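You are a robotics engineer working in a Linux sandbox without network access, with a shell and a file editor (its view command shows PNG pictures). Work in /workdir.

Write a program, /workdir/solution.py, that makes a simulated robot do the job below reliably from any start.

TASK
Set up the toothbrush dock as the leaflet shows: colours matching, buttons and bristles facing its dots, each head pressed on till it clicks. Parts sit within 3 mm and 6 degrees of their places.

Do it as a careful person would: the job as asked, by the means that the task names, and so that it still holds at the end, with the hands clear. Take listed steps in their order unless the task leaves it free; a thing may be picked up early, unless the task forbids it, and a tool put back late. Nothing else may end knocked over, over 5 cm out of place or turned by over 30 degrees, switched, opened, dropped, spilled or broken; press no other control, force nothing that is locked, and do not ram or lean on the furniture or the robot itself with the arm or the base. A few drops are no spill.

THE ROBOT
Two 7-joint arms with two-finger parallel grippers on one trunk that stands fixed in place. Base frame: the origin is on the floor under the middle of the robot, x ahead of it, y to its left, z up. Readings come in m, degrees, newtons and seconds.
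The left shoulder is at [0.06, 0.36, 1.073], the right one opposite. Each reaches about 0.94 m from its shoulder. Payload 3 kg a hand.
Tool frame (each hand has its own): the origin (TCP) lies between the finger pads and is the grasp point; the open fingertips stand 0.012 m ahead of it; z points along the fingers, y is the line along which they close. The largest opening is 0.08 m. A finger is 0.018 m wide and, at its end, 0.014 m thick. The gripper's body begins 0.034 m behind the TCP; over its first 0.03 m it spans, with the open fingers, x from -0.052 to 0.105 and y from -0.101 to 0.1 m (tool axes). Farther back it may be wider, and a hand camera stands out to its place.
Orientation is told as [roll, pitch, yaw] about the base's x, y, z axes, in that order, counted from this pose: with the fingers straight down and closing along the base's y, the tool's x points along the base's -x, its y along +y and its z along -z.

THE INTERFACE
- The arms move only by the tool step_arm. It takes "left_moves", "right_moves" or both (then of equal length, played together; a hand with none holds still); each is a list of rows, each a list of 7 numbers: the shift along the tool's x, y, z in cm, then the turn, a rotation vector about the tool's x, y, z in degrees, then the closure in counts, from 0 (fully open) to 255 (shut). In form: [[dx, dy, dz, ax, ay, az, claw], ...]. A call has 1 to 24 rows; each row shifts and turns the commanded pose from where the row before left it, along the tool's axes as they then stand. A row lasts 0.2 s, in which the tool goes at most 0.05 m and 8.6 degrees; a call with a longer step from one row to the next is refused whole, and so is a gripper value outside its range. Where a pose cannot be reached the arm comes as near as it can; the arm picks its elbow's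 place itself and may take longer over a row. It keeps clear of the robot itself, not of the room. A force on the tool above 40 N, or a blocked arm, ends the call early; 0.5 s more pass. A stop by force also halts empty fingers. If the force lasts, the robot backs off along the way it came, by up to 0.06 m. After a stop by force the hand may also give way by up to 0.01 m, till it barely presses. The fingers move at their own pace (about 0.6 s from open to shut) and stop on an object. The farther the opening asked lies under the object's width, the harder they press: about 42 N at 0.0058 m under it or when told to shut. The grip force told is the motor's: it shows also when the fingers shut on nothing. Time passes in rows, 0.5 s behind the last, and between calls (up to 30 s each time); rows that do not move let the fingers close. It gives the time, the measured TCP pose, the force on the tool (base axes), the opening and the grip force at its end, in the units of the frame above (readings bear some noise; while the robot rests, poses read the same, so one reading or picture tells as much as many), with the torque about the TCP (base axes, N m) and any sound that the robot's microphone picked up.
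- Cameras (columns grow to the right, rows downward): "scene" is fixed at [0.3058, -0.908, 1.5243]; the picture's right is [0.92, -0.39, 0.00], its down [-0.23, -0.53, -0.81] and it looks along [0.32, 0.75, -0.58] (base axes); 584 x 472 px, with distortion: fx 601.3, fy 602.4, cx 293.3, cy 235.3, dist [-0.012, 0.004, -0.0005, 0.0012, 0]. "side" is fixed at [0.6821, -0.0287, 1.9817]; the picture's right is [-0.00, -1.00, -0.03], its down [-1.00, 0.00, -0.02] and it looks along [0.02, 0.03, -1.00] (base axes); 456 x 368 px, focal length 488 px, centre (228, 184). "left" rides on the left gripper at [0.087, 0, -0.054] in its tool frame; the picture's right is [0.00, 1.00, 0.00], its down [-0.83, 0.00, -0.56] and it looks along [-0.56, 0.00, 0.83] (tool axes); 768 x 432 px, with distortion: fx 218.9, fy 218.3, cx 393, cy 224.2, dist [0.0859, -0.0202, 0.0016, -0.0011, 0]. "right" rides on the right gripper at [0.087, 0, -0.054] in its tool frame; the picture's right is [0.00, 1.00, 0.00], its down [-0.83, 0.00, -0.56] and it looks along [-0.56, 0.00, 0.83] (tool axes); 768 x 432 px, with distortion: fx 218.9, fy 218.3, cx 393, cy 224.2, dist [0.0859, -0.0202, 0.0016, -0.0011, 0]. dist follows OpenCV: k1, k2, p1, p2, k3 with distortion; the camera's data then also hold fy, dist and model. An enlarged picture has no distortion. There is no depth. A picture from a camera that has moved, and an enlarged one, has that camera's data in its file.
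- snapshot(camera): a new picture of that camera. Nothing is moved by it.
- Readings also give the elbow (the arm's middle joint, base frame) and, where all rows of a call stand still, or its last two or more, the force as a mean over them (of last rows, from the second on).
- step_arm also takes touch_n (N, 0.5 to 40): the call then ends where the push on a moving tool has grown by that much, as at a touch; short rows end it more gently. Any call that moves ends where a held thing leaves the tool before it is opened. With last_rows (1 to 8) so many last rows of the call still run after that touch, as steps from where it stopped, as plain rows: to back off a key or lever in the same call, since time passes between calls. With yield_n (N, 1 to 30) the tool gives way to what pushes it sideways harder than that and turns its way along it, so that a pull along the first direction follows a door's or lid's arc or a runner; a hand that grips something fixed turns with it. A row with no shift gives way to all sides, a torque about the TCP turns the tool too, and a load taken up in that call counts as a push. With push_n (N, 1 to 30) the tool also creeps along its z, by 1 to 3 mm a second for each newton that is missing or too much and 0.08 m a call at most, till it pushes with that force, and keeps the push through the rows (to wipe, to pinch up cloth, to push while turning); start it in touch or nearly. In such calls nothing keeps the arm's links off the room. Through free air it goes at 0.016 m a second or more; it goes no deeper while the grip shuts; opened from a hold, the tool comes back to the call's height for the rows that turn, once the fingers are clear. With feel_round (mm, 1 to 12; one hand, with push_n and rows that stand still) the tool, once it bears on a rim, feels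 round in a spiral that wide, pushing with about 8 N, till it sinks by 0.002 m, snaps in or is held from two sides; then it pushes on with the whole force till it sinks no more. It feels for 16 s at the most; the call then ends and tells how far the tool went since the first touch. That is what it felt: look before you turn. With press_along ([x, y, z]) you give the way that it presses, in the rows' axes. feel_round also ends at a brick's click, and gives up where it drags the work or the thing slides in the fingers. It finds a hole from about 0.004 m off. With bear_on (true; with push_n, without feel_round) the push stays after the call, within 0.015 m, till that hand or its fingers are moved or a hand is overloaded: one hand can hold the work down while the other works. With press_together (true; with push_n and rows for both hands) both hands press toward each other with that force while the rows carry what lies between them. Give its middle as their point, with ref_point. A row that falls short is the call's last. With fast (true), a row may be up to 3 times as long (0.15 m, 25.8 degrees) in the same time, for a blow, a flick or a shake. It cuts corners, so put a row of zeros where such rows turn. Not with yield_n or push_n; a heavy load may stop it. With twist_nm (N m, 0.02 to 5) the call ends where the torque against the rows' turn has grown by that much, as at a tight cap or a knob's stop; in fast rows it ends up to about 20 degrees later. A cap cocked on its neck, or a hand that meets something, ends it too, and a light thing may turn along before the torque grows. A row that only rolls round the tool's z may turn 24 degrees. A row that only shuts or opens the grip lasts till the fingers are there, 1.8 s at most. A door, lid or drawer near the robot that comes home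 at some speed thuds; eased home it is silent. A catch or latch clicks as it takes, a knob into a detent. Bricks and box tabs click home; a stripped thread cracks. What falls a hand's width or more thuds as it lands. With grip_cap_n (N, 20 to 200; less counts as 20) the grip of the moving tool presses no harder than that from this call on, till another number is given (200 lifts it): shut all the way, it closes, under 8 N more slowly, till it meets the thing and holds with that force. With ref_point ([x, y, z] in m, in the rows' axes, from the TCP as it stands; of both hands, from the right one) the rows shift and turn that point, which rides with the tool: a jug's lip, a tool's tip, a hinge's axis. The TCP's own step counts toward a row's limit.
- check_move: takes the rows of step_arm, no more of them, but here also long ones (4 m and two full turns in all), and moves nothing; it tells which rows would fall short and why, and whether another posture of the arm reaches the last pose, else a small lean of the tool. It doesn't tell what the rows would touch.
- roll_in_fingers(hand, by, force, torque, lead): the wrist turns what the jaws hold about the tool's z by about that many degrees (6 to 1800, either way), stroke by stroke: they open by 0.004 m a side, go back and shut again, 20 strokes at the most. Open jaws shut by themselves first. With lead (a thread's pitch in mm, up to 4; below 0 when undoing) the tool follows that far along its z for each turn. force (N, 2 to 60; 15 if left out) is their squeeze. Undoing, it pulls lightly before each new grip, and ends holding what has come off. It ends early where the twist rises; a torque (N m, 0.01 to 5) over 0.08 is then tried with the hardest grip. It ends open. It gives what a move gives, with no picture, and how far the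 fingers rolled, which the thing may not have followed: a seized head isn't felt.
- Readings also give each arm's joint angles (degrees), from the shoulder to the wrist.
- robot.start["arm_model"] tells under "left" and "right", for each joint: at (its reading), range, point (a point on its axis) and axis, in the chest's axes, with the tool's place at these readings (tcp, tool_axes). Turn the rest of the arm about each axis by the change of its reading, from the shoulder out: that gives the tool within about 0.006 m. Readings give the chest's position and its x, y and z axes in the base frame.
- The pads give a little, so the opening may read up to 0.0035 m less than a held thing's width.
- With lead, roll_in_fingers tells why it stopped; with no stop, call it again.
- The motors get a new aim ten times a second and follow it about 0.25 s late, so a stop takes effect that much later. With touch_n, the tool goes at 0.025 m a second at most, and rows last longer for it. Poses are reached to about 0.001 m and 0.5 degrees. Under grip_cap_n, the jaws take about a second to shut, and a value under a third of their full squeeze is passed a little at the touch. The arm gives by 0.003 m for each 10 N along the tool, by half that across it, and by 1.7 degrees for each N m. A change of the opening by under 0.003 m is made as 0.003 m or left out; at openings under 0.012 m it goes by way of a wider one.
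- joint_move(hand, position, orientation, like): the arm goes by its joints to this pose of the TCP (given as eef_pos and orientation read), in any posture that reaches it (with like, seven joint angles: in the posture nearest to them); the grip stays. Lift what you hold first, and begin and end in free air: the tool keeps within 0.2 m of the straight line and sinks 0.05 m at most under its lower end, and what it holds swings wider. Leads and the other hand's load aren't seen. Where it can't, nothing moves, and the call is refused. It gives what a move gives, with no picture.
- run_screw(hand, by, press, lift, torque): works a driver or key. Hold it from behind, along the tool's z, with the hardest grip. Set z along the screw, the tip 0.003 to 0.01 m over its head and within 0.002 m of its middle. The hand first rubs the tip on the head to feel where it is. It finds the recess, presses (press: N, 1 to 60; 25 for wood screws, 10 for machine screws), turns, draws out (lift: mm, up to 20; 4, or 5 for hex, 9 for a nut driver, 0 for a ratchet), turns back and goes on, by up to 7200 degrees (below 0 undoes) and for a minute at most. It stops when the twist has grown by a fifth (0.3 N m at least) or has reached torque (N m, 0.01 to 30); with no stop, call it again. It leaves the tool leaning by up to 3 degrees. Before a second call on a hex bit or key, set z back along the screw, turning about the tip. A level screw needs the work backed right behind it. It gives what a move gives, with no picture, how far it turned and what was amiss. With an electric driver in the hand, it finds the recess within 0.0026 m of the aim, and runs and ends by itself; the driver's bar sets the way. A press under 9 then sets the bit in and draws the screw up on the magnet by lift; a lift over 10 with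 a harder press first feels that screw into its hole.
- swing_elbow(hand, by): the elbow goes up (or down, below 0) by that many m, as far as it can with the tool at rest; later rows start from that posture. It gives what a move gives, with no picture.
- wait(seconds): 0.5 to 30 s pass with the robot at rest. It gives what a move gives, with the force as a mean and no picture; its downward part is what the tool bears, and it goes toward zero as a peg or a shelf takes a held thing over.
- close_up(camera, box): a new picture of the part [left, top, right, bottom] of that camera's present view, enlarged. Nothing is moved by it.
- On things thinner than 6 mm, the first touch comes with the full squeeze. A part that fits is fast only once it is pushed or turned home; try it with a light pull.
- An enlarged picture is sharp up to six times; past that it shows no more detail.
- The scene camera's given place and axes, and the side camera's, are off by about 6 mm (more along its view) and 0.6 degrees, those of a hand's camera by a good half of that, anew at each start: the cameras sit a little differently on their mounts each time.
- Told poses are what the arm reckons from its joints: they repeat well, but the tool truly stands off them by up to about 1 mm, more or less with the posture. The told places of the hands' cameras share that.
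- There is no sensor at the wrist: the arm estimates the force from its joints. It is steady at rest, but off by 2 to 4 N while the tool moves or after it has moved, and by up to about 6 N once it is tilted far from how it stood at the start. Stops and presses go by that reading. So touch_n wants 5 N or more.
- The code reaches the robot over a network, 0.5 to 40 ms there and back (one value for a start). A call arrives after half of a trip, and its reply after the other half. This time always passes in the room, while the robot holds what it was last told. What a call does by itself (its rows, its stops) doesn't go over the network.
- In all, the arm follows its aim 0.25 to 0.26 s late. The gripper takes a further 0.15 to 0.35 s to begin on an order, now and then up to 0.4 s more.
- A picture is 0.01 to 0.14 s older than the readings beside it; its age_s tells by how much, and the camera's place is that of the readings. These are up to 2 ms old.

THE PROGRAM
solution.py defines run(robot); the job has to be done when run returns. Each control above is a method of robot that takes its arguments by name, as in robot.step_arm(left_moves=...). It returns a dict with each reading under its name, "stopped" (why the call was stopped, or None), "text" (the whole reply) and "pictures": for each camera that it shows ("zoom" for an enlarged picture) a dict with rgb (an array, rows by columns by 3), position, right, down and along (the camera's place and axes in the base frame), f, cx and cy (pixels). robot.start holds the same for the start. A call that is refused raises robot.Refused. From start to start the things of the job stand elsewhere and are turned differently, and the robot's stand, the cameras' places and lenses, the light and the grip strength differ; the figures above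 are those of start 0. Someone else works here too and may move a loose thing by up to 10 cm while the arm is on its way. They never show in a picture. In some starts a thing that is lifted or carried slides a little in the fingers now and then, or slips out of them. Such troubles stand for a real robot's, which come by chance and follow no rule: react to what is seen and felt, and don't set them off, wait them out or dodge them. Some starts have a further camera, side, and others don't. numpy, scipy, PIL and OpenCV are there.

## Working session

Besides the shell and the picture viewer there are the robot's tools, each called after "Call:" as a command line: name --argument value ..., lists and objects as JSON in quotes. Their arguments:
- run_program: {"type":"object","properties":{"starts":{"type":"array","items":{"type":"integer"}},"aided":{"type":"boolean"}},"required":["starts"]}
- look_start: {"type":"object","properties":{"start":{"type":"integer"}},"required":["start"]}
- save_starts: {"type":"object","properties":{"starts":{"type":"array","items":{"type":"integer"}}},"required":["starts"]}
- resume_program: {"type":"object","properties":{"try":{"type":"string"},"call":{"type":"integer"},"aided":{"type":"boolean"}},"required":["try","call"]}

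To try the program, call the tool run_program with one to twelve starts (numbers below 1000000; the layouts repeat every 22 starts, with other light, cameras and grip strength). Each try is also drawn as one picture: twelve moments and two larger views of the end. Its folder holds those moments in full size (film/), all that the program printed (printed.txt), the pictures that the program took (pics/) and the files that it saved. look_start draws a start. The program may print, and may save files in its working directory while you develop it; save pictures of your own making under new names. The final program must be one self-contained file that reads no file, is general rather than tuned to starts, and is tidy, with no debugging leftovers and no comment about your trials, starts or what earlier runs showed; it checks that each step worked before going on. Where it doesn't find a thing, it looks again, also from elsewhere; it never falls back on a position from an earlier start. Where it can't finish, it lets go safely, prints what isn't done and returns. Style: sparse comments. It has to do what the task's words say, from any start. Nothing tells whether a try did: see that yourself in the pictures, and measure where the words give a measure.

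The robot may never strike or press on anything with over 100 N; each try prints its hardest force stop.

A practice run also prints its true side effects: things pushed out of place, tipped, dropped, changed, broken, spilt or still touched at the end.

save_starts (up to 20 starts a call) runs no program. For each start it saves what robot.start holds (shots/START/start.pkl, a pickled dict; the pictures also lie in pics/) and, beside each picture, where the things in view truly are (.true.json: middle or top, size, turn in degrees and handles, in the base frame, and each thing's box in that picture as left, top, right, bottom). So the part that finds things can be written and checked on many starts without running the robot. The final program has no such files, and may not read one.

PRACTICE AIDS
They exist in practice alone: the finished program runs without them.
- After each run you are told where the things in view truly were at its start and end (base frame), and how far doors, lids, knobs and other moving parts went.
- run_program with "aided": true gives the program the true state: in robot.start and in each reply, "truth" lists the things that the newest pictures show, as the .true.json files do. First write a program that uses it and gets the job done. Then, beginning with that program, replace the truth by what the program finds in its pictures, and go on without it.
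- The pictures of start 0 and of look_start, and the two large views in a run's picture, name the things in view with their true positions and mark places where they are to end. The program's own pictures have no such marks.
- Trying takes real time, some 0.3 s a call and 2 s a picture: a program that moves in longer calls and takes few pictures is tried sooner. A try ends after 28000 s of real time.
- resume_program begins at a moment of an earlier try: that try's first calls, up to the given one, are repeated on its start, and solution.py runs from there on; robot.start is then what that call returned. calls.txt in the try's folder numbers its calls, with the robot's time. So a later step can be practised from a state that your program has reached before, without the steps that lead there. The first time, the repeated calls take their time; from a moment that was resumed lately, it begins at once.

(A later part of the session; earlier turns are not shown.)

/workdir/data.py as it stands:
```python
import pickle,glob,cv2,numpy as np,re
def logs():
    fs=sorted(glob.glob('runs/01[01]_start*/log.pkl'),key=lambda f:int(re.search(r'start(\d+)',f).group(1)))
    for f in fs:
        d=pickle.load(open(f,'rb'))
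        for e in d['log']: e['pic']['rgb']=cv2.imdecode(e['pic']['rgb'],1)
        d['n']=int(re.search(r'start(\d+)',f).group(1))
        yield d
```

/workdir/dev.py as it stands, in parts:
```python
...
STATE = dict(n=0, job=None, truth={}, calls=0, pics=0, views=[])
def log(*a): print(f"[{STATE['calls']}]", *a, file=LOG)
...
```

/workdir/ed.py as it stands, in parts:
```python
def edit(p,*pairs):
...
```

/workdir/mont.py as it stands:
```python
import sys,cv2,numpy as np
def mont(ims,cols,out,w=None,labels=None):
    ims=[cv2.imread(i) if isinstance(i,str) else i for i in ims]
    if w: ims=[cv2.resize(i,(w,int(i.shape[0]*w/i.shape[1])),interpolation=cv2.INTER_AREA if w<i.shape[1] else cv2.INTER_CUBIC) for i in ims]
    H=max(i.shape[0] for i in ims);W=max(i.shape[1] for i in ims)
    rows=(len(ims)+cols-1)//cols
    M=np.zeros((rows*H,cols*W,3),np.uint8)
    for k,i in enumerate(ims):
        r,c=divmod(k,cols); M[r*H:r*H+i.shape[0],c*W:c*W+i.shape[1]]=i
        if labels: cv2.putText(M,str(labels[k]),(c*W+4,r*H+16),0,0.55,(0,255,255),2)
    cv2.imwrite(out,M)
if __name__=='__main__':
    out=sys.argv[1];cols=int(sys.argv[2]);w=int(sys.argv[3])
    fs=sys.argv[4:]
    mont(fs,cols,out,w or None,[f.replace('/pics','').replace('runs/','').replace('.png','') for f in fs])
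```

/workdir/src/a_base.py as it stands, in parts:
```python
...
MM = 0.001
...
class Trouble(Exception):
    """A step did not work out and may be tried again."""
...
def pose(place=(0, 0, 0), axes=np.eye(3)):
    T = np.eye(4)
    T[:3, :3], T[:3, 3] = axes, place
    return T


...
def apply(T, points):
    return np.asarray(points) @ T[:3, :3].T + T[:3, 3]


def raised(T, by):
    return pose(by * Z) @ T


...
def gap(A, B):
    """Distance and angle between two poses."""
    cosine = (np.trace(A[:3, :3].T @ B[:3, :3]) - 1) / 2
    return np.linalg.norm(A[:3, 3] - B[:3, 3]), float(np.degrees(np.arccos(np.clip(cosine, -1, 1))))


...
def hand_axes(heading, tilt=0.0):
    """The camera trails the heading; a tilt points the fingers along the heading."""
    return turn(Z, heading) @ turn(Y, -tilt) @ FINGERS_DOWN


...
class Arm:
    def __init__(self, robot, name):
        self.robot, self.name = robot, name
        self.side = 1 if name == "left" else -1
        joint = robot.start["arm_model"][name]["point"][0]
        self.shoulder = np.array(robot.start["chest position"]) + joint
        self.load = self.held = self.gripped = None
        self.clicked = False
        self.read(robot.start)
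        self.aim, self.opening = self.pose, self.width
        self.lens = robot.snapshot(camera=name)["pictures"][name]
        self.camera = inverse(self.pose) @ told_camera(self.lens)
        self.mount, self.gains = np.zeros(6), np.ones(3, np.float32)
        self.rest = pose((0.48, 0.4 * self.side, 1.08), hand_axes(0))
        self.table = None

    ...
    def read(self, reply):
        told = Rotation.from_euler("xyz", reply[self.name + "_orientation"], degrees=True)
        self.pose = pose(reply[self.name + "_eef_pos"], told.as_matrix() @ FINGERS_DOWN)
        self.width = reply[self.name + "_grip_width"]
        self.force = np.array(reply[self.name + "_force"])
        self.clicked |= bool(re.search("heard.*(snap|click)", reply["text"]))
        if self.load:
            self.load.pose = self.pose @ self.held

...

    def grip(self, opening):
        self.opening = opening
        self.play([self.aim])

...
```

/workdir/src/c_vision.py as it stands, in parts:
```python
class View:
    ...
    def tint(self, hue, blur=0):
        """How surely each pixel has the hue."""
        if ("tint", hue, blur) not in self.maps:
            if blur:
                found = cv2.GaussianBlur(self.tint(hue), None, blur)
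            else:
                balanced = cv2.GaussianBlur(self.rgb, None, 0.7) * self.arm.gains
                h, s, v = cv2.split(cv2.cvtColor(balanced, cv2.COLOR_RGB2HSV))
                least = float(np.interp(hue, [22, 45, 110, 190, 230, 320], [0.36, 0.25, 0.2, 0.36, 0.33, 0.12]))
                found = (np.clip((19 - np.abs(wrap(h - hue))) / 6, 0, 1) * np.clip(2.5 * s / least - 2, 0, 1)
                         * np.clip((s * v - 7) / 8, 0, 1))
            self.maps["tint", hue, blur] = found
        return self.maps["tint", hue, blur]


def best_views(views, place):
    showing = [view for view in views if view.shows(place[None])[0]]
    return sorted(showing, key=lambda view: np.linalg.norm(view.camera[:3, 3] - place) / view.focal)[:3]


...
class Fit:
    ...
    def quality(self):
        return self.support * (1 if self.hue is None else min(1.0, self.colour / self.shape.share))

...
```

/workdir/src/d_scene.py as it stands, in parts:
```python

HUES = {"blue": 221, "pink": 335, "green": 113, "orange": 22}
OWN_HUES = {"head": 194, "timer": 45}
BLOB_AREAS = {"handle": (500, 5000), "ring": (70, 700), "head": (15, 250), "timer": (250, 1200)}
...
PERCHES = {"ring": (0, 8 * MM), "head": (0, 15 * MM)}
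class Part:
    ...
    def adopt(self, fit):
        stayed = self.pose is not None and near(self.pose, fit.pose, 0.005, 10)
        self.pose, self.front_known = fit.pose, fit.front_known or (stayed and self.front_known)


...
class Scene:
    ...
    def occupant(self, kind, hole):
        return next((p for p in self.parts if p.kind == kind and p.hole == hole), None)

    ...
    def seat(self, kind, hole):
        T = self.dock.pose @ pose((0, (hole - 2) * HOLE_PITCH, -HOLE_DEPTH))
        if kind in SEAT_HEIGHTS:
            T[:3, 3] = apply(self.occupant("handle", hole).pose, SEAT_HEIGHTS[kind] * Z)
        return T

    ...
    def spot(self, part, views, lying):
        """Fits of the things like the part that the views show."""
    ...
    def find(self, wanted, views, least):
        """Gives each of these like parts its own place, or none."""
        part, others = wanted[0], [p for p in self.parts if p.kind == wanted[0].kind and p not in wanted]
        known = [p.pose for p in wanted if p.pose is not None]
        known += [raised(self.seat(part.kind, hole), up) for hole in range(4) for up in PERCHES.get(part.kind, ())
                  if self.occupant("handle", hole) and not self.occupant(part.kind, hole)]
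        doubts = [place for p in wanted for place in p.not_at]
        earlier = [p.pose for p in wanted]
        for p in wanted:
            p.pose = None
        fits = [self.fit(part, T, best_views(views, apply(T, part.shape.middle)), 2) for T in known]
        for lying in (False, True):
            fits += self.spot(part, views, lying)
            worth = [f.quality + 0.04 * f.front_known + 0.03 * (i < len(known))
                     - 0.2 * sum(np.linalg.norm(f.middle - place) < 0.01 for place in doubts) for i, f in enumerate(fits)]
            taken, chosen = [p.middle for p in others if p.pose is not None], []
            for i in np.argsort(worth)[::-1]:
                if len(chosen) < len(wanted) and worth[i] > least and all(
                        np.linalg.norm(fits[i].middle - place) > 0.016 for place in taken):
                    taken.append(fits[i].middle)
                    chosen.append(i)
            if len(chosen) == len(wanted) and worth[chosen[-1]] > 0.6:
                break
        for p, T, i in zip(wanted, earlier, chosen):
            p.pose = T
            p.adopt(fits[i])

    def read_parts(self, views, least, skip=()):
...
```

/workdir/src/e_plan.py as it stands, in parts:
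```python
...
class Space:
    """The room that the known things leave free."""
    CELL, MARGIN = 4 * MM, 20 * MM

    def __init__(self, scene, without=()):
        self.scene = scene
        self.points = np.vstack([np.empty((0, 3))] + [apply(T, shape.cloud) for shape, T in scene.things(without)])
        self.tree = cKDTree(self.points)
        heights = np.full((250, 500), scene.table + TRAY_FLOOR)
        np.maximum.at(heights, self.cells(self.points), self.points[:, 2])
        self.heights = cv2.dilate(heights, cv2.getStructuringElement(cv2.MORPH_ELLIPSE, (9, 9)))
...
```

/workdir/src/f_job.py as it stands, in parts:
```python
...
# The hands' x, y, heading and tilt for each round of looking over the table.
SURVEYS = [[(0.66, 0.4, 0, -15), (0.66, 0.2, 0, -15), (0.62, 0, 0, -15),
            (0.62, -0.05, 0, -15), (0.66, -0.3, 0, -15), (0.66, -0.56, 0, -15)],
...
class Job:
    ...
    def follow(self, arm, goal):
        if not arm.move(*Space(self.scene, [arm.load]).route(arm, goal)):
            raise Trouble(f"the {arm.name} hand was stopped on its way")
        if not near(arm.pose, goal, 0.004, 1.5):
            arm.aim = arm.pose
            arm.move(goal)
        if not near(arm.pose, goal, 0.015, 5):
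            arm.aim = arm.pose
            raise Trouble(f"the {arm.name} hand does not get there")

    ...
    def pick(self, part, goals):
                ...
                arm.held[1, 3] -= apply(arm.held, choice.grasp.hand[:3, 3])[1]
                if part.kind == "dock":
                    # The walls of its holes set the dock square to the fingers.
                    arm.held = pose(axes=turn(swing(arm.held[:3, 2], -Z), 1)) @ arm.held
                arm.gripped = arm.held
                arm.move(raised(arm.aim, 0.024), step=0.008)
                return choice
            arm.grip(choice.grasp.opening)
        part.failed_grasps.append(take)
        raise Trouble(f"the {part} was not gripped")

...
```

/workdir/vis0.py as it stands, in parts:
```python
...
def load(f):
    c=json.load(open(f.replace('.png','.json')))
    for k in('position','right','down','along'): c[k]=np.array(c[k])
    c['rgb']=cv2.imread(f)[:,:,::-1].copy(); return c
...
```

```bash
cd /workdir && cat dev.py ed.py lg.sh off.py; ls; ls runs 2>/dev/null | tail -20
```

```text
# ---- dev harness
import time, pickle, traceback, json
LOG = open("log.txt", "w", buffering=1)
STATE = dict(n=0, job=None, truth={}, calls=0, pics=0, views=[])
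def log(*a): print(f"[{STATE['calls']}]", *a, file=LOG)
def fm(T): return f"{np.round(T[:3,3]*1000,1).tolist()} h{bearing(T[:3,0]):.1f} t{angle(T[:3,2],Z):.1f}"
class Spy:
    def __init__(s, r): s.r = r; s.start = r.start; s.Refused = r.Refused
    def __getattr__(s, k):
        def f(**kw):
            rep = getattr(s.r, k)(**kw); STATE['calls'] += 1
            if k in ('close_up', 'snapshot'): STATE['pics'] += 1
            if rep.get('stopped') or 'heard' in rep['text'] or 'short' in rep['text']:
                log('   REPLY', k, {a: b for a, b in kw.items() if 'moves' not in a}, (rep.get('stopped') or '').replace('the force on the tool changed by as much as was asked', 'TOUCH').split('; the commanded')[0], '|', ' '.join(l for l in rep['text'].splitlines() if 'heard' in l or 'short' in l)[:200])
            STATE['last'] = rep
            if k == 'close_up':
                for t in [t for t in rep.get('truth') or [] if 'yaw' in t]:
                    key = (t['name'], *t['centre'], t['yaw'], t['tilt'])
                    if key not in STATE['truth']:
                        STATE['truth'][key] = 1
                        if STATE['pics'] > 16: log('      truth', t['name'], t['centre'], 'h', wrap(t['yaw'] - 90), 'tilt', t['tilt'], 'foot', t['foot_top_z'][0])
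            return rep
        return f
def wrapm(cls, name, before=None, after=None):
    o = getattr(cls, name)
    def f(self, *a, **k):
        if before: before(self, *a, **k)
        r = o(self, *a, **k)
        if after: after(self, r, *a, **k)
        return r
    setattr(cls, name, f)
FITS = []
def _fit(self, r, *a, **k): FITS.append(self)
wrapm(Fit, '__init__', after=_fit)
def _look(self, v, *a, **k):
    v.n = STATE['calls']; STATE['view'] = v; FITS.clear()
    STATE['views'].append(dict(n=v.n, arm=self.name, png=cv2.imencode('.jpg', np.uint8(v.rgb)[:, :, ::-1], [1, 96])[1], f=v.focal, c=v.centre, told=v.told, hand=v.hand, opening=v.opening, mount=self.mount.copy(), gains=self.gains.copy(), truth=STATE['last'].get('truth'),
        held=None if self.load is None else (str(self.load), self.held.copy()), things=[(str(p), p.pose.copy(), p.hole) for p in [STATE['job'].scene.dock, *STATE['job'].scene.parts] if p.pose is not None]))
wrapm(Arm, 'look', after=_look)
def snap(tag, items):
    v = STATE['view']; im = np.uint8(v.rgb[:, :, ::-1]).copy()
    for sh, T in items:
        s = Sighting(v, sh, T, T, ())
        for p in s.pixels[:s.count:2]: cv2.circle(im, (int(p[0] * 16), int(p[1] * 16)), 14, (0, 0, 255), -1, cv2.LINE_AA, 4)
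    cv2.imwrite(f"v{v.n:04d}_{tag}.jpg", im)
def qs(n=99): return ' '.join(f"{f.support:.2f}/{f.colour:.2f}" for f in (FITS if len(FITS) <= n else [FITS[0], max(FITS, key=lambda f: f.quality)]))
def _survey(self, r):
    sc = self.scene; log('SURVEY table', round(sc.table, 4), 'front', round(sc.front, 3), 'dock', fm(sc.dock.pose), 'fixtures', len(sc.fixtures), [np.round(a.mount * [1e3, 1e3, 1e3, 1, 1, 1], 2).tolist() for a in self.arms])
    for p in sc.parts: log('   ', p, p.hole, None if p.pose is None else fm(p.pose), p.front_known)
wrapm(Job, 'survey', after=_survey)
wrapm(Job, 'calibrate', after=lambda s, r, a: log('calib', a.name, round(a.table, 4), qs()))
_ch = choose
def choose(scene, arms, part, goals, without=()):
    t = time.time(); c = _ch(scene, arms, part, goals, without)
    log('  choose', part, None if c is None else f"{c.arm.name} cost {c.cost:.1f} open {c.grasp.opening*1000:.0f} tilt {angle(c.grasp.hand[:3,2],-Z):.0f} in-part {bearing(-c.grasp.hand[:3,0]):.0f} take h{bearing(-(c.start@c.grasp.hand)[:3,0]):.0f} put h{bearing(-(c.goal@c.grasp.hand)[:3,0]):.0f}", [str(w) for w in without] or '', f"{time.time()-t:.1f}s")
    return c
def _wrap_try(cls, name, fin):
    o = getattr(cls, name)
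    def f(self, *a, **k):
        try: return o(self, *a, **k)
        finally: fin(self, *a, **k)
    setattr(cls, name, f)
def _b(self, arm, part): STATE['was'] = part.pose.copy()
wrapm(Job, 'locate', before=_b)
def _loc(self, arm, part):
    log('  locate', part, qs(), fm(part.pose), 'moved', np.round((part.pose - STATE['was'])[:3, 3] * 1000, 1), round(gap(part.pose, STATE['was'])[1], 1), part.front_known); snap('locate', [(part.shape, part.pose)])
_wrap_try(Job, 'locate', _loc)
def _b2(self, arm, view): STATE['held'] = arm.held.copy()
wrapm(Job, 'fit_load', before=_b2)
def _fl(self, arm, view):
    D = arm.held @ inverse(STATE['held'])
    log('  in hand', arm.load, qs(2), 'w', round(arm.width * 1000, 1), 'change', np.round(D[:3, 3] * 1000, 1), np.round(Rotation.from_matrix(D[:3, :3]).as_rotvec(degrees=True), 1)); FITS.clear(); snap('held', [(arm.load.shape, arm.load.pose)])
_wrap_try(Job, 'fit_load', _fl)
def _b3(self, kind, hole, views): STATE['seat'] = self.scene.seat(kind, hole)
wrapm(Job, 'fit_seat', before=_b3)
def _fs(self, kind, hole, views):
    S = self.scene.seat(kind, hole); a = self.holder
    log('  seat', qs(), 'moved', np.round((S - STATE['seat'])[:3, 3] * 1000, 1), 'foot off', np.round((a.load.pose - S)[:3, 3] * 1000, 1) if a else '', f"{angle(a.load.pose[:3,2],Z):.1f}" if a else ''); FITS.clear()
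    h = self.scene.occupant('handle', hole)
    if a: snap('held', [(a.load.shape, a.load.pose), (h.shape, h.pose) if kind in SEAT_HEIGHTS else (DOCK_FACE, self.scene.dock.pose)])
_wrap_try(Job, 'fit_seat', _fs)
def _b4(self, arm, part, hole): STATE['hole'] = hole
wrapm(Job, 'verify', before=_b4)
def _v(self, arm, part, hole):
    S = self.scene.seat(part.kind, STATE['hole']); log('  VERIFY', part, qs(), np.round((part.pose - S)[:3, 3] * 1000, 1), f"yaw {wrap(bearing(part.pose[:3,0]) - bearing(S[:3,0])):.1f} tilt {angle(part.pose[:3,2],Z):.1f}", part.hole); snap('verify', [(part.shape, part.pose)])
_wrap_try(Job, 'verify', _v)
wrapm(Arm, 'lower', after=lambda s, r, T, touch=7: log('  lower', np.round((s.pose - T)[:3, 3] * 1000, 1), f"{gap(s.pose,T)[1]:.1f}", 'F', s.force))
wrapm(Arm, 'grip', after=lambda s, r, o: log('  grip', round(o * 1000), '->', round(s.width * 1000, 1)))
wrapm(Job, 'install', before=lambda s, k, h: log('INSTALL', k, h, 'clock', STATE['last'].get('time') or STATE['last'].get('clock')))
wrapm(Job, 'follow', after=lambda s, r, a, g: (gap(a.pose, g)[0] > .002 or gap(a.pose, g)[1] > .8) and log('  follow off', a.name, np.round((a.pose - g)[:3, 3] * 1000, 1), round(gap(a.pose, g)[1], 1)))
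def _p(self, r, arm): log('  press', r, 'F', arm.force, 'foot', np.round((arm.load.pose - STATE['seat'])[:3, 3] * 1000, 1), 'w', round(arm.width * 1000, 1))
wrapm(Job, 'press', after=_p)
wrapm(Job, '__init__', after=lambda s, r, robot: STATE.update(job=s))
_ti = Trouble.__init__
def _tr(self, *a): _ti(self, *a); log('TROUBLE', *a)
Trouble.__init__ = _tr
_work = Job.work
def work(self):
    try: _work(self)
    except Trouble: raise
    except Exception: log(traceback.format_exc()); raise
Job.work = work
_run = run
def run(robot):
    t = time.time()
    try: _run(Spy(robot))
    except Exception:
        log(traceback.format_exc()); print(traceback.format_exc()[-300:])
    pickle.dump(STATE['views'], open('views.pkl', 'wb'))
    print('calls', STATE['calls'], 'pics', STATE['pics'], 'real', round(time.time() - t), 'cpu', round(time.process_time()))
def edit(p,*pairs):
    s=open(p).read()
    for a,b in pairs:
        if isinstance(a,tuple):
            i=s.index(a[0]);j=s.index(a[1],i) if a[1] else len(s);s=s[:i]+b+s[j:]
        else:
            assert a in s,(p,a);s=s.replace(a,b)
    open(p,'w').write(s)
#!/bin/bash
# lg.sh run from to
grep -v "^\[[0-9]*\]     [a-z]* \(handle\|ring\)\|^\[[0-9]*\]     \(head\|timer\)\|truth.*\(tray\|tub\)\|follow off" runs/$1/log.txt | awk -F'[][]' -v a=${2:-0} -v b=${3:-99999} '$2>=a && $2<=b' | cut -c1-${4:-170}
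import time,sys
import os,re
from data import *
from mont import mont
src=''.join(open(f).read() for f in sorted(glob.glob('src/[a-z]_*.py')))
exec(compile(src,'solution','exec'))
class FA:
    def __init__(s,n): s.name=n;s.mount=np.zeros(6);s.gains=np.ones(3,np.float32);s.camera=pose(CAMERA_PLACE,np.array([[0,1,0],[-.8276,0,-.5613],[-.5613,0,.8276]]).T)
def views(d):
    arms={h:FA(h) for h in('left','right')};out=[]
    for e in d['log']:
        a=arms[e['arm']];a.pose=e['pose'];a.width=e['width'];v=View(a,e['pic']);v.tag=e['tag'];out.append(v)
    return arms,out
def tpose(t):
    n=t['name'];c=np.array(t['centre']);R=turn(Z,t['yaw']-90)
    if 'dock' in n: return pose(c+R@[-.006,0,.015],R)
    if n=='brush head': c=c-R@[.0017,0,0]
    return pose([c[0],c[1],t['foot_top_z'][0]],R)
def err(T,t):
    G=tpose(t);return np.round(np.r_[(T[:3,3]-G[:3,3])*1000,wrap(bearing(T[:3,0])-bearing(G[:3,0]))],1)
def draw(v,items,k=1):
    im=cv2.resize(np.clip(v.rgb[:,:,::-1],0,255).astype(np.uint8),None,fx=k,fy=k,interpolation=cv2.INTER_CUBIC)
    for sh,T in items:
        s=Sighting(v,sh,T,T,())
        for p in s.pixels[:s.count]: cv2.circle(im,(int(((p[0]+.5)*k-.5)*16),int(((p[1]+.5)*k-.5)*16)),14,(0,0,255),-1,cv2.LINE_AA,4)
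    return im
def cal(d):
    arms,V=views(d);m=pickle.load(open('mounts.pkl','rb'))[d['n']]
    for h in arms: arms[h].mount=m[h]
    return arms,V
def ortho(v,T,hx,hy,res):
    xs=np.arange(hx,-hx,-res);ys=np.arange(hy,-hy,-res);Yy,Xx=np.meshgrid(ys,xs)
    return np.clip(v.sample(v.project(apply(T,np.dstack([Xx,Yy,0*Xx])))),0,255).astype(np.uint8)[:,:,::-1].copy()
def mkscene(d,arms,V):
    sc=Scene();K=d['known'];S=[v for v in V if v.tag=='survey']
    sc.dock=tpose(K['toothbrush dock']);sc.front=.51
    sc.trays=[tpose(K[n]) for n in('handle tray','brush head tray') if n in K]
    for h,a in arms.items():
        G=np.array([[x,y,.74] for x in np.arange(.62,.85,.01) for y in np.arange(-.5,.5,.01)])
        px=np.vstack([v.pick(v.rgb,v.project(G[v.shows(G)])) for v in S if v.arm is a]);l=px.sum(1);m=px[(l>np.percentile(l,50))&(l<np.percentile(l,80))].mean(0)
        a.gains=np.float32(m.mean()/m)
    return sc,S
def truths(K,p):
    n={'handle':f'{p.colour} toothbrush handle','ring':f'{p.colour} marker ring','head':'brush head','timer':'sand timer'}[p.kind]
    return [t for t in K.values() if t['name']==n]
import json
CAMROT=np.array([[0,1,0],[-.8276,0,-.5613],[-.5613,0,.8276]]).T
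def fview(f,arm,width=0.08):
    c=json.load(open(f.replace('.png','.json')));c['rgb']=cv2.imread(f)[:,:,::-1]
    arm.pose=np.eye(4);arm.width=width;v=View(arm,c);v.hand=v.told@inverse(pose(CAMERA_PLACE,CAMROT));return v
def run8():
    L,R=FA('left'),FA('right');P='runs/008_start7/pics/%03d_zoom.png'
    C=[fview(P%i,R) for i in(17,19,23,26,28)]+[fview(P%i,L) for i in(32,35,39,41,43)]
    T=tpose(dict(name='dock',centre=[0.676,0.007,0.755],yaw=-27))
    for it in range(2): T=calibrate([Fit(DOCK_FACE,T,[v],[5,5,4,.5,.5,1.5] if it==0 else [1,1,1,.3,.3,.5]) for v in C],T)
    for a in(L,R): a.gains=np.float32([.94,1,1.07])
    return L,R,P
def rviews(run):
    out=[];T={}
    lines=[l for l in open(f'runs/{run}/log.txt') if ' truth ' in l]
    for e in pickle.load(open(f'runs/{run}/views.pkl','rb')):
        a=FA(e['arm']);a.mount=e['mount'];a.gains=e['gains'];a.width=e['opening']
        t=e['told'];v=View(a,dict(rgb=cv2.imdecode(e['png'],1)[:,:,::-1],f=e['f'],cx=e['c'][0],cy=e['c'][1],position=t[:3,3],right=t[:3,0],down=t[:3,1],along=t[:3,2]))
        v.hand=e['hand'];v.n=e['n'];v.e=e;v.truth=e.get('truth')
        if v.truth is None and run.startswith('013'):
            K={t['name']:t for t in json.load(open(glob.glob('shots/0/pics/*side.true.json')[0]))['things']}
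            for l in lines:
                m=re.match(r'\[(\d+)\]\s+truth (.*) (\[.*\]) h (\S+) tilt (\S+) foot (\S+)',l)
                if int(m[1])<=v.n: K[m[2]]=dict(name=m[2],centre=eval(m[3]),yaw=float(m[4])+90,tilt=float(m[5]),foot_top_z=[float(m[6]),0])
            v.truth=list(K.values())
        out.append(v)
    return out
cal0.py
data.py
dev.py
e1.py
e2.py
e3.py
ed.py
lg.sh
lib0.py
log.txt
m1.py
mk.sh
mont.py
mounts.pkl
off.py
pics
runs
shots
solution.py
src
src_old
start0
t1.py
t10.py
t11.py
t12.py
t13.py
t14.py
t15.py
t2.py
t3.py
t4.py
t5.py
t6.py
t7.py
t8.py
t9.py
th.txt
tune.py
vis0.py
014_start2
014_start6
015_start0
015_start2
015_start3
015_start4
015_start5
015_start7
015_start8
015_start9
016_start10
016_start11
016_start12
016_start13
016_start14
016_start3
016_start4
016_start8
017_start11
018_start11
```

```bash
cd /workdir && cat solution.py; cat runs/017_start11/printed.txt | head -60; cat runs/018_start11/printed.txt | head -60
```

```text
import numpy as np
def run(robot):
    def p(s,h): print(h,s[h+'_eef_pos'],s[h+'_orientation'],s[h+'_joint angles'],s[h+'_elbow'],s.get('stopped'),s.get('clock'))
    for h in ('left','right'):
        p(robot.start,h)
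        for i in range(2):
            r=robot.swing_elbow(hand=h,by=0.3);p(r,h)
        print(r['text'][:260])
        p(robot.step_arm(**{h+'_moves':[[0,0,0,0,0,0,150]]*2}),h)
left_eef_pos [0.6603, 0.3655, 1.0502]
left_orientation [-1.0, 7.4, -3.5]
left_force [1.7, 0.7, -0.8]
left_torque [-0.14, 0.21, -0.03]
left_grip_width 0.0798
left_gripper_force 0.0
left_joint angles [-59.8, 34.1, 72.0, 99.8, -30.8, 78.6, 16.5]
left_elbow [0.2269, 0.4918, 1.3209]
right_eef_pos [0.4816, -0.3988, 1.0819]
right_orientation [0.0, 0.4, 0.3]
right_force [0.6, -0.7, 0.5]
right_torque [-0.03, -0.15, 0.03]
right_grip_width 0.0256
right_gripper_force 0.0
right_joint angles [-80.3, -53.8, 61.0, 136.2, 45.3, 81.4, -42.9]
right_elbow [0.0918, -0.1201, 1.292]
left joints allow a turn about the tool's z of [240.0, -110.0]
left [0.4798, 0.399, 1.0801] [0.3, 0.1, 0.1] [-118.3, 44.7, 123.0, 138.0, -38.1, 74.5, 26.2] [0.0302, 0.561, 1.3291] None 681.3
left [0.4799, 0.3988, 1.0804] [0.3, 0.1, 0.1] [-147.5, 27.3, 145.5, 140.0, -17.1, 64.1, 8.9] [0.0141, 0.445, 1.385] None 682.7
left [0.48, 0.3989, 1.0804] [0.3, 0.1, 0.1] [-157.9, 24.7, 154.8, 140.3, -11.9, 62.9, 4.6] [0.0142, 0.4168, 1.3908] None 683.8
clock: 683.8
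left_eef_pos: [0.48, 0.3989, 1.0804]
left_orientation: [0.3, 0.1, 0.1]
left_force: [1.2, -0.1, 0.9]
left_torque: [-0.07, 0.07, 0.02]
left_grip_width: 0.0313
left_gripper_force: 0.1
left_joint angles: [-157.9, 24.7, 154.8, 140.3, -11.9, 62.9, 4.6]

left [0.4799, 0.3992, 1.0806] [0.3, 0.0, 0.1] [-157.9, 24.8, 154.8, 140.3, -12.0, 62.9, 4.6] [0.013, 0.417, 1.3911] None 684.7
right [0.4821, -0.399, 1.0815] [0.0, 0.4, 0.3] [-80.5, -53.8, 61.1, 136.2, 45.4, 81.3, -42.9] [0.0931, -0.1201, 1.292] None 681.3
right [0.4822, -0.3994, 1.081] [0.0, 0.5, -0.2] [-17.0, -22.1, 10.9, 139.8, 4.5, 62.5, -8.8] [0.023, -0.332, 1.3962] None 686.9
right [0.4822, -0.3988, 1.0816] [0.0, 0.4, -0.2] [-17.1, -22.1, 11.0, 139.7, 4.6, 62.5, -8.9] [0.023, -0.332, 1.3962] None 687.7
clock: 687.7
left_eef_pos: [0.4797, 0.3994, 1.0808]
left_orientation: [0.3, 0.1, 0.1]
left_force: [1.0, -0.5, -0.1]
left_torque: [-0.05, 0.14, -0.1]
left_grip_width: 0.0313
left_gripper_force: 0.1
left_joint angles: [-157.9, 24.7, 154.8, 140.3, -11.9, 62.9, 4.
right [0.4822, -0.3988, 1.0816] [0.0, 0.4, -0.2] [-17.1, -22.1, 11.0, 139.7, 4.6, 62.5, -8.9] [0.023, -0.332, 1.3962] None 689.0
```

```bash
cd /workdir && cat t15.py t6.py; python3 -c "
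import pickle;d=pickle.load(open('shots/0/start.pkl','rb'));print(d.keys());print(d['arm_model']['left'])"
```

```text
from off import *
S=collections.defaultdict(list)
for run in sorted(os.path.basename(r) for r in glob.glob('runs/01[456]*')):
    log=open(f'runs/{run}/log.txt').read()
    for v in rviews(run):
        m=re.search(r'\[%d\]   (VERIFY|locate|in hand) (\w+ ring|\w+ handle|head|timer)'%v.n,log)
        if not m: continue
        nm=m[2].split();p=Part(nm[-1],nm[0] if len(nm)>1 else None);th=v.e['things']
        T=min([T for a,T,h in th if a==m[2]],key=lambda T:np.linalg.norm(apply(T,p.shape.middle)-v.hand[:3,3]))
        if not [t for t in truths(dict(enumerate(v.truth)),p) if np.linalg.norm(np.array(t['centre'])-apply(T,p.shape.middle))<.003]: continue
        sc=[(SHAPES[a.split()[-1]],Q) for a,Q,h in th if Q is not T and gap(Q,T)[0]<.2]
        s=Sighting(v,p.shape,T,T,sc);px=s.pixels[s.count:]
        if len(px)<5: continue
        hsv=v.pick(cv2.cvtColor(cv2.GaussianBlur(v.rgb,None,.7)*v.arm.gains,cv2.COLOR_RGB2HSV),px)
        S[p.colour or p.kind].append((np.median(wrap(hsv[:,0]-p.hue)),np.median(hsv[:,1]),np.median(hsv[:,2]),np.median(hsv[:,1]*hsv[:,2]),v.pick(v.tint(p.hue),px).mean()))
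for k,o in S.items(): print(k,len(o),*[n+str(np.percentile(np.array(o)[:,i],[0,2,50,98,100]).round(2 if i in(1,4) else 0).tolist()) for i,n in enumerate(['dh','s','v','sv','tint'])])
from off import *
for d in logs():
    if sys.argv[1:] and str(d['n']) not in sys.argv[1:]: continue
    arms,V=cal(d);S=[v for v in V if v.tag=='survey'];t=time.time();K=d['known']
    sc=Scene()
    for a in arms.values(): sc.balance(a,S)
    sc.read_dock(S);sc.read_table(S);t1=time.time()-t;sc.read_parts(S,0.45)
    o=f"{d['n']} dock {err(sc.dock.pose,K['toothbrush dock'])} {sc.colours} front {sc.front:.3f} wall {sc.fixtures[0][1][0,3]:.3f} fix {len(sc.fixtures)} fit {len(sc.fittings)} t {t1:.1f} {time.time()-t:.1f} "
    for p in sc.parts:
        if p.pose is None: o+=f" MISSING {p}";continue
        e=min((err(p.pose,k) for k in truths(K,p)),key=lambda e:np.abs(e[:3]).max())
        if np.abs(e[:3]).max()>2.5 or (p.kind in('handle','head') and abs(e[3])>15) or not p.front_known: o+=f" {p} {e} {p.front_known}"
    print(o,flush=True)
dict_keys(['stopped', 'text', 'clock', 'left_eef_pos', 'left_orientation', 'left_force', 'left_torque', 'left_grip_width', 'left_gripper_force', 'left_joint angles', 'left_elbow', 'right_eef_pos', 'right_orientation', 'right_force', 'right_torque', 'right_grip_width', 'right_gripper_force', 'right_joint angles', 'right_elbow', 'chest position', 'chest axes', 'pictures', 'arm_model'])
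{'at': [13.57, -8.97, 5.01, 128.32, 0.91, 60.65, 18.07], 'range': [[-164.0, 164.0], [-99.0, 99.0], [-164.0, 164.0], [6.0, 174.0], [-164.0, 164.0], [-33.0, 179.0], [-209.0, 119.0]], 'point': [[0.06, 0.36, 0.0], [0.06, 0.36, 0.0], [0.0121, 0.3716, 0.3121], [0.0893, 0.3455, 0.325], [0.4455, 0.2279, 0.2085], [0.4455, 0.2279, 0.2085], [0.5291, 0.2006, 0.1014]], 'axis': [[0.0, 0.0, -1.0], [0.2346, 0.9721, 0.0], [0.1516, -0.0366, -0.9878], [0.3176, 0.9481, 0.0136], [-0.8284, 0.2704, 0.4906], [0.3102, 0.9507, -0.0002], [0.0006, 0.0001, 1.0]], 'slides': [False, False, False, False, False, False, False], 'tcp': [0.529, 0.2006, 0.0014], 'tool_axes': [[-1.0, 0.0, 0.0006], [0.0, 1.0, -0.0001], [-0.0006, -0.0001, -1.0]]}
```

```bash
cd /workdir && python3 - <<'E'
from ed import edit
edit('src/a_base.py',
('''        self.force = np.array(reply[self.name + "_force"])
''','''        self.force = np.array(reply[self.name + "_force"])
        self.joints = reply[self.name + "_joint angles"]
'''),
('pose((0.48, 0.4 * self.side, 1.08), hand_axes(0))','pose((0.45, 0.38 * self.side, 1.08), hand_axes(0))'),
('''    def grip(self, opening):
''','''    def raise_elbow(self):
        """Keeps the elbow from wandering out sideways over many moves."""
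        if abs(self.joints[2]) > 20:
            with contextlib.suppress(self.robot.Refused):
                self.read(self.robot.swing_elbow(hand=self.name, by=0.3))

    def grip(self, opening):
'''))
edit('src/c_vision.py',
('[22, 45, 110, 190, 230, 320]','[22, 45, 110, 190, 230, 340]'),
('np.clip((s * v - 7) / 8, 0, 1)','np.clip((s * v - 4) / 6, 0, 1)'),
('min(1.0, self.colour / self.shape.share))','min(1.0, 0.25 + self.colour / self.shape.share))'))
edit('src/d_scene.py',
('"pink": 335, "green": 113, "orange": 22','"pink": 344, "green": 113, "orange": 20'),
('"head": 194','"head": 198'))
edit('src/e_plan.py',('4 * MM, 20 * MM','4 * MM, 28 * MM'))
edit('src/f_job.py',
('(0.66, 0.4, 0, -15)','(0.66, 0.36, 0, -15)'),
('''            raise Trouble(f"the {arm.name} hand was stopped on its way")
''','''            raise Trouble(f"the {arm.name} hand was stopped on its way")
        arm.raise_elbow()
'''))
edit('dev.py',("def _p(self, r, arm)","""_re = Arm.raise_elbow
def raise_elbow(self):
    j, T = list(self.joints), self.pose; _re(self)
    if j != list(self.joints): log('  elbow', self.name, j[:3], '->', self.joints[:3], STATE['last'][self.name + '_elbow'], np.round((self.pose - T)[:3, 3] * 1000, 1), round(gap(self.pose, T)[1], 1))
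Arm.raise_elbow = raise_elbow
def _p(self, r, arm)"""))
E
time python3 t15.py
```

```text
blue 134 dh[-37.0, 0.0, 2.0, 6.0, 10.0] s[0.16, 0.53, 0.68, 0.83, 0.84] v[12.0, 20.0, 94.0, 150.0, 152.0] sv[4.0, 15.0, 61.0, 89.0, 94.0] tint[0.12, 0.66, 0.92, 1.0, 1.0]
pink 217 dh[-135.0, -2.0, 2.0, 7.0, 11.0] s[0.21, 0.4, 0.54, 0.7, 0.72] v[17.0, 25.0, 90.0, 186.0, 190.0] sv[9.0, 15.0, 48.0, 79.0, 84.0] tint[0.24, 0.77, 0.98, 1.0, 1.0]
green 143 dh[-12.0, -10.0, -3.0, 8.0, 10.0] s[0.4, 0.42, 0.53, 0.71, 0.73] v[5.0, 12.0, 62.0, 124.0, 134.0] sv[3.0, 7.0, 32.0, 52.0, 55.0] tint[0.27, 0.47, 0.92, 1.0, 1.0]
orange 145 dh[-11.0, -10.0, -1.0, 3.0, 4.0] s[0.62, 0.69, 0.81, 0.92, 0.93] v[13.0, 32.0, 121.0, 196.0, 206.0] sv[11.0, 25.0, 93.0, 145.0, 150.0] tint[0.6, 0.71, 0.97, 1.0, 1.0]
head 318 dh[-4.0, -2.0, 2.0, 3.0, 9.0] s[0.16, 0.63, 0.73, 0.85, 0.86] v[31.0, 43.0, 109.0, 179.0, 193.0] sv[11.0, 14.0, 71.0, 119.0, 125.0] tint[0.33, 0.51, 0.84, 1.0, 1.0]
timer 56 dh[-4.0, -4.0, -2.0, 4.0, 5.0] s[0.37, 0.44, 0.81, 0.87, 0.88] v[67.0, 69.0, 91.0, 187.0, 195.0] sv[57.0, 58.0, 71.0, 143.0, 146.0] tint[0.65, 0.67, 0.94, 1.0, 1.0]
real	0m23.631s
user	0m23.036s
sys	0m1.519s
```

```bash
cd /workdir && grep -n "TROUBLE" runs/016_start13/log.txt; ./lg.sh 016_start13 0 220 190 | grep -v "^\[[0-9]*\]   \(grip\|lower\)" | tail -75
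```

```text
121:[145] TROUBLE the orange handle does not sit right
221:[232] TROUBLE the pink ring was not gripped
252:[252] TROUBLE the pink ring is not where it was
[88]   choose pink handle right cost 3.0 open 34 tilt 12 in-part -130 take h26 put h-160  0.4s
[96]       truth pink toothbrush handle [0.66, -0.131, 0.863] h -29.0 tilt 0 foot 0.789
[96]   in hand pink handle 0.79/0.89 0.94/0.00 w 21.8 change [-0.1  0.   1.3] [ 0.4 -0.2  0.7]
[96]   seat 0.94/0.00 moved [-0.5  0.8 -0. ] foot off [-1.   1.5 40.7] 0.4
[99]       truth pink toothbrush handle [0.66, -0.131, 0.849] h -28.0 tilt 0 foot 0.775
[99]   in hand pink handle 0.86/0.92 0.95/0.00 w 21.8 change [-0.1 -0.   0.1] [-0.   0.1 -0.2]
[99]   seat 0.95/0.00 moved [ 0.5 -0.2 -0. ] foot off [-1.2  1.3 27.4] 0.4
[104]       truth pink toothbrush handle [0.662, -0.133, 0.822] h -29.0 tilt 0 foot 0.748
[104]   seat 0.78/0.00 moved [-0.5  0.3 -0. ] foot off  
[104]   VERIFY pink handle 0.85/0.95 0.91/0.00 0.53/0.89 [ 0.5 -0.4  0. ] yaw 0.0 tilt 0.0 1
[104] INSTALL handle 2 clock None
[104]   choose green handle left cost 3.7 open 34 tilt 0 in-part -130 take h77 put h-160  0.5s
[109]   locate green handle 0.80/0.96 0.65/0.00 [771.3, 131.9, 746.1] h-154.4 t0.0 moved [-0.6 -0.1  0.1] 1.7 True
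[109]   choose green handle left cost 2.9 open 34 tilt 0 in-part -130 take h76 put h-160  0.4s
[117]       truth green toothbrush handle [0.684, -0.089, 0.863] h -28.0 tilt 1 foot 0.789
[117]   in hand green handle 0.85/0.97 0.89/0.97 w 22.1 change [-0.1  0.   0.8] [ 0.3 -0.2 -0.7]
[117]   seat 0.96/0.00 moved [ 0.4 -0.4 -0. ] foot off [-2.6  1.1 40.5] 0.6
[120]       truth green toothbrush handle [0.686, -0.09, 0.85] h -29.0 tilt 0 foot 0.776
[120]   in hand green handle 0.83/0.96 0.93/0.00 w 22.1 change [ 0.7  0.  -0.5] [-0.  -0.2 -0.1]
[120]   seat 0.96/0.00 moved [-0.2 -0.2 -0. ] foot off [ 0.6  0.7 28. ] 0.2
[125]       truth green toothbrush handle [0.685, -0.09, 0.822] h -29.0 tilt 0 foot 0.748
[125]   seat 0.72/0.00 moved [ 0.1  0.2 -0. ] foot off  
[125]   VERIFY green handle 0.87/0.97 0.95/0.00 0.48/0.92 [-0.2 -0.2  0. ] yaw 0.0 tilt 0.0 2
[125] INSTALL handle 3 clock None
[125]   choose orange handle left cost 4.8 open 34 tilt 0 in-part -50 take h-157 put h-80  0.7s
[128]   locate orange handle 0.82/1.00 [658.1, 211.8, 746.0] h-106.6 t0.0 moved [ 0.4 -1.3  0. ] 0.1 True
[128]   choose orange handle left cost 4.5 open 34 tilt 0 in-part -50 take h-157 put h-80  0.8s
[135]       truth orange toothbrush handle [0.707, -0.049, 0.863] h -36.0 tilt 1 foot 0.789
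[135]   in hand orange handle 0.80/0.99 0.83/0.99 w 22.4 change [-0.6  0.3  0.8] [ 0.7 -0.5  0. ]
[135]   seat 0.95/0.00 moved [-0.3  0.2 -0. ] foot off [-3.1 -1.9 40.6] 0.7
[138]       truth orange toothbrush handle [0.71, -0.047, 0.85] h -36.0 tilt 0 foot 0.776
[138]   in hand orange handle 0.85/0.99 0.87/0.99 w 22.4 change [ 0.1 -0.  -0.1] [ 0.1  0.1 -0. ]
[138]   seat 0.93/0.00 moved [ 0.1  0.4 -0. ] foot off [ 0.3 -0.3 27.2] 0.1
[143]       truth orange toothbrush handle [0.709, -0.048, 0.822] h -37.0 tilt 0 foot 0.748
[143]   seat 0.86/0.00 moved [ 0.3 -0.1 -0. ] foot off  
[145]   seat 0.71/0.00 moved [ 0.4 -0.2 -0. ] foot off  
[145] TROUBLE the orange handle does not sit right
[145]   VERIFY orange handle 0.91/0.95 0.96/0.00 0.50/0.87 [-0.2  0.  -0.2] yaw -6.5 tilt 0.2 None
[163] SURVEY table 0.74 front 0.564 dock [685.0, -88.9, 770.0] h-30.1 t0.0 fixtures 2 [[0.5, -4.82, 4.0, 0.51, -0.45, 0.17], [0.46, -4.03, -4.51, -0.17, -0.05, 0.87]]
[163] INSTALL handle 3 clock None
[163]   choose orange handle right cost 1.5 open 34 tilt 12 in-part 130 take h93 put h100  0.2s
[167]   locate orange handle 0.87/1.00 0.72/0.00 [708.2, -47.9, 747.8] h-37.0 t0.2 moved [-0.6 -0.6 -0.2] 0.3 True
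[167]   choose orange handle right cost 0.9 open 34 tilt 12 in-part 130 take h93 put h100  0.1s
[174]       truth orange toothbrush handle [0.708, -0.044, 0.863] h -30.0 tilt 0 foot 0.789
[174]   in hand orange handle 0.82/0.96 0.89/0.00 w 22.1 change [ 0.8 -0.   0.4] [ 0.2 -0.2 -1.2]
[174]   seat 0.97/0.00 moved [-0.4 -1.6 -0. ] foot off [-0.9  4.7 40.8] 0.4
[177]       truth orange toothbrush handle [0.709, -0.048, 0.849] h -31.0 tilt 1 foot 0.775
[177]   in hand orange handle 0.84/0.97 0.84/0.00 w 22.1 change [-0.  0. -0.] [-0.   0.  -0.1]
[177]   seat 0.98/0.00 moved [-0.   0.1  0. ] foot off [ 0.4  0.3 27.3] 0.3
[182]       truth orange toothbrush handle [0.71, -0.049, 0.822] h -31.0 tilt 0 foot 0.748
[182]   seat 0.77/0.00 moved [-0.   0.6  0. ] foot off  
[182]   VERIFY orange handle 0.85/0.99 0.69/0.00 0.52/0.94 [ 0.6 -0.3  0. ] yaw 0.0 tilt 0.0 3
[182] INSTALL ring 3 clock None
[182]   choose orange ring right cost 2.2 open 31 tilt 0 in-part 180 take h100 put h110  0.7s
[187]   locate orange ring 1.00/1.00 [706.1, -530.5, 740.1] h-180.0 t0.0 moved [ 2.2 -2.   0.1] 0.0 True
[187]   choose orange ring right cost 1.7 open 31 tilt 0 in-part 180 take h110 put h180  0.6s
[195]       truth orange marker ring [0.709, -0.05, 0.919] h -178.0 tilt 0 foot 0.915
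[195]   in hand orange ring 0.92/1.00 0.95/1.00 w 20.1 change [1.2 0.1 0.1] [-0.   0.1 -0. ]
[195]   seat 0.89/0.95 moved [1.  0.2 0. ] foot off [-0.  -1.1 48.9] 0.2
[198]       truth orange marker ring [0.709, -0.048, 0.884] h -178.0 tilt 0 foot 0.88
[198]   in hand orange ring 0.86/1.00 0.90/1.00 w 20.1 change [-0.   0.1 -0. ] [-0. -0.  0.]
[198]   seat 0.88/0.95 moved [ 0.6 -0.1  0. ] foot off [-0.4  0.3 13.8] 0.3
[203]       truth orange marker ring [0.71, -0.049, 0.87] h -178.0 tilt 0 foot 0.866
[203]   seat 0.85/0.94 moved [-0.5 -0.1  0. ] foot off  
[203]   VERIFY orange ring 0.96/1.00 0.29/0.85 [-0.6  0.1  0. ] yaw 0.0 tilt 0.0 3
[203] INSTALL ring 2 clock None
[203]   choose green ring right cost 2.9 open 31 tilt 0 in-part 180 take h140 put h-170  1.5s
[206]   locate green ring 0.97/0.93 [704.9, -317.8, 746.0] h-180.0 t0.0 moved [ 0.8 -1.3 -0. ] 0.0 True
[206]   choose green ring right cost 2.3 open 31 tilt 0 in-part -180 take h140 put h-170  0.8s
[213]       truth green marker ring [0.685, -0.09, 0.918] h -130.0 tilt 0 foot 0.914
[213]   in hand green ring 0.90/0.98 0.93/0.99 w 20.1 change [1.4 0.1 0. ] [-0.   0.1 -0. ]
[213]   seat 0.83/0.95 moved [0.5 0.1 0. ] foot off [ 0.7  0.1 48.6] 0.2
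[216]       truth green marker ring [0.684, -0.091, 0.883] h -130.0 tilt 0 foot 0.878
[216]   in hand green ring 0.88/0.98 0.90/0.98 w 20.1 change [-0.1  0.   0. ] [ 0. -0.  0.]
[216]   seat 0.83/0.92 moved [ 0.5 -0.2  0. ] foot off [-0.6 -0.1 13. ] 0.1
```

```bash
cd /workdir && python3 - <<'E'
from ed import edit
edit('src/d_scene.py',
(('''        known = [p.pose for p in wanted''','''        for p, T, i in zip(wanted'''),
'''        earlier, doubts = [p.pose for p in wanted], [place for p in wanted for place in p.not_at]
        expected = [(T, 0.03) for T in earlier if T is not None]
        expected += [(raised(self.seat(part.kind, hole), up), -0.15)
                     for hole, up in itertools.product(range(4), PERCHES.get(part.kind, ()))
                     if self.occupant("handle", hole) and not self.occupant(part.kind, hole)]
        for p in wanted:
            p.pose = None

        def worth(fit, bonus):
            misses = sum(np.linalg.norm(fit.middle - place) < 0.01 for place in doubts)
            return fit.quality + bonus + 0.04 * fit.front_known - 0.18 * min(misses, 2)

        fits = [(self.fit(part, T, best_views(views, apply(T, part.shape.middle)), 2), bonus) for T, bonus in expected]
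        for lying in (False, True):
            fits += [(fit, 0) for fit in self.spot(part, views, lying)]
            taken, chosen = [p.middle for p in others if p.pose is not None], []
            for fit, bonus in sorted(fits, key=lambda entry: -worth(*entry)):
                if len(chosen) < len(wanted) and worth(fit, bonus) > least and all(
                        np.linalg.norm(fit.middle - place) > 0.016 for place in taken):
                    taken.append(fit.middle)
                    chosen.append((fit, worth(fit, bonus)))
            if len(chosen) == len(wanted) and chosen[-1][1] > 0.65:
                break
'''),
('''        for p, T, i in zip(wanted, earlier, chosen):
            p.pose = T
            p.adopt(fits[i])
''','''        for p, T, (fit, _) in zip(wanted, earlier, chosen):
            p.pose = T
            p.adopt(fit)
'''))
edit('src/f_job.py',
('''        part.failed_grasps.append(take)
''','''            if arm.width < choice.grasp.width / 2:
                part.not_at.append(part.middle)
        part.failed_grasps.append(take)
'''))
E
sed -n '/def pick/,/def fit_load/p' src/f_job.py | tail -22; ./lg.sh 016_start13 222 275 190
```

```text
        if arm.opening != choice.grasp.opening:
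            arm.grip(choice.grasp.opening)
        arm.reach(level_with(take, arm.pose))
        arm.lower(raised(take, 0.012))
        if arm.lower(take) < 2.5 * MM:
            arm.grip(0)
            if -4.5 * MM < arm.width - choice.grasp.width < 3 * MM:
                arm.load, arm.held, part.hole = part, inverse(arm.pose) @ part.pose, None
                arm.held[1, 3] -= apply(arm.held, choice.grasp.hand[:3, 3])[1]
                if part.kind == "dock":
                    # The walls of its holes set the dock square to the fingers.
                    arm.held = pose(axes=turn(swing(arm.held[:3, 2], -Z), 1)) @ arm.held
                arm.gripped = arm.held
                arm.move(raised(arm.aim, 0.024), step=0.008)
                return choice
            arm.grip(choice.grasp.opening)
            if arm.width < choice.grasp.width / 2:
                part.not_at.append(part.middle)
        part.failed_grasps.append(take)
        raise Trouble(f"the {part} was not gripped")

    def fit_load(self, arm, view):
[224]   grip 26 -> 25.1
[225]   locate pink ring 0.98/0.67 [649.2, -471.6, 746.0] h-180.0 t0.1 moved [ 1.4 -2.7 -0. ] 0.1 True
[225]   choose pink ring right cost 5.9 open 26 tilt 0 in-part 180 take h30 put h60  1.7s
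[227]   grip 26 -> 25.1
[228]   locate pink ring 1.00/0.36 0.99/0.37 [649.3, -471.8, 746.0] h-180.0 t0.2 moved [ 0.2 -0.1  0. ] 0.1 True
[228]   choose pink ring right cost 5.8 open 26 tilt 0 in-part 180 take h30 put h60  1.3s
[230]   lower [-0.2 -0.3  0.6] 0.4 F [-0.6 -1.7 -1. ]
[231]    REPLY step_arm {'touch_n': 7} stopped in row 3 (right hand): TOUCH | 
[232]    REPLY step_arm {'touch_n': 7} stopped in row 2 (right hand): TOUCH | 
[232]   lower [-0.  -0.5  9.6] 0.4 F [ 1.1 -1.3  1.4]
[232] TROUBLE the pink ring was not gripped
[236]       truth blue marker ring [0.652, -0.376, 0.75] h -89.0 tilt 0 foot 0.746
[236]       truth pink marker ring [0.649, -0.472, 0.75] h 77.0 tilt 0 foot 0.746
[236]       truth brush head [0.823, -0.416, 0.792] h -145.0 tilt 0 foot 0.749
[236]       truth brush head [0.822, -0.462, 0.792] h 170.0 tilt 0 foot 0.749
[243]   grip 80 -> 79.5
[249] SURVEY table 0.74 front 0.564 dock [686.8, -88.0, 770.0] h-29.9 t0.0 fixtures 2 [[0.5, -4.82, 4.0, 0.51, -0.45, 0.17], [0.46, -4.03, -4.51, -0.17, -0.05, 0.87]]
[249] INSTALL ring 1 clock None
[249]   choose pink ring right cost 4.7 open 26 tilt 0 in-part -180 take h0 put h30  1.0s
[251]   grip 26 -> 25.4
[252] TROUBLE the pink ring is not where it was
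[252]   locate pink ring 0.74/0.34 0.95/0.27 [651.2, -469.8, 746.0] h-150.0 t0.2 moved [0. 0. 0.] 0.0 True
[263]   grip 80 -> 79.5
```

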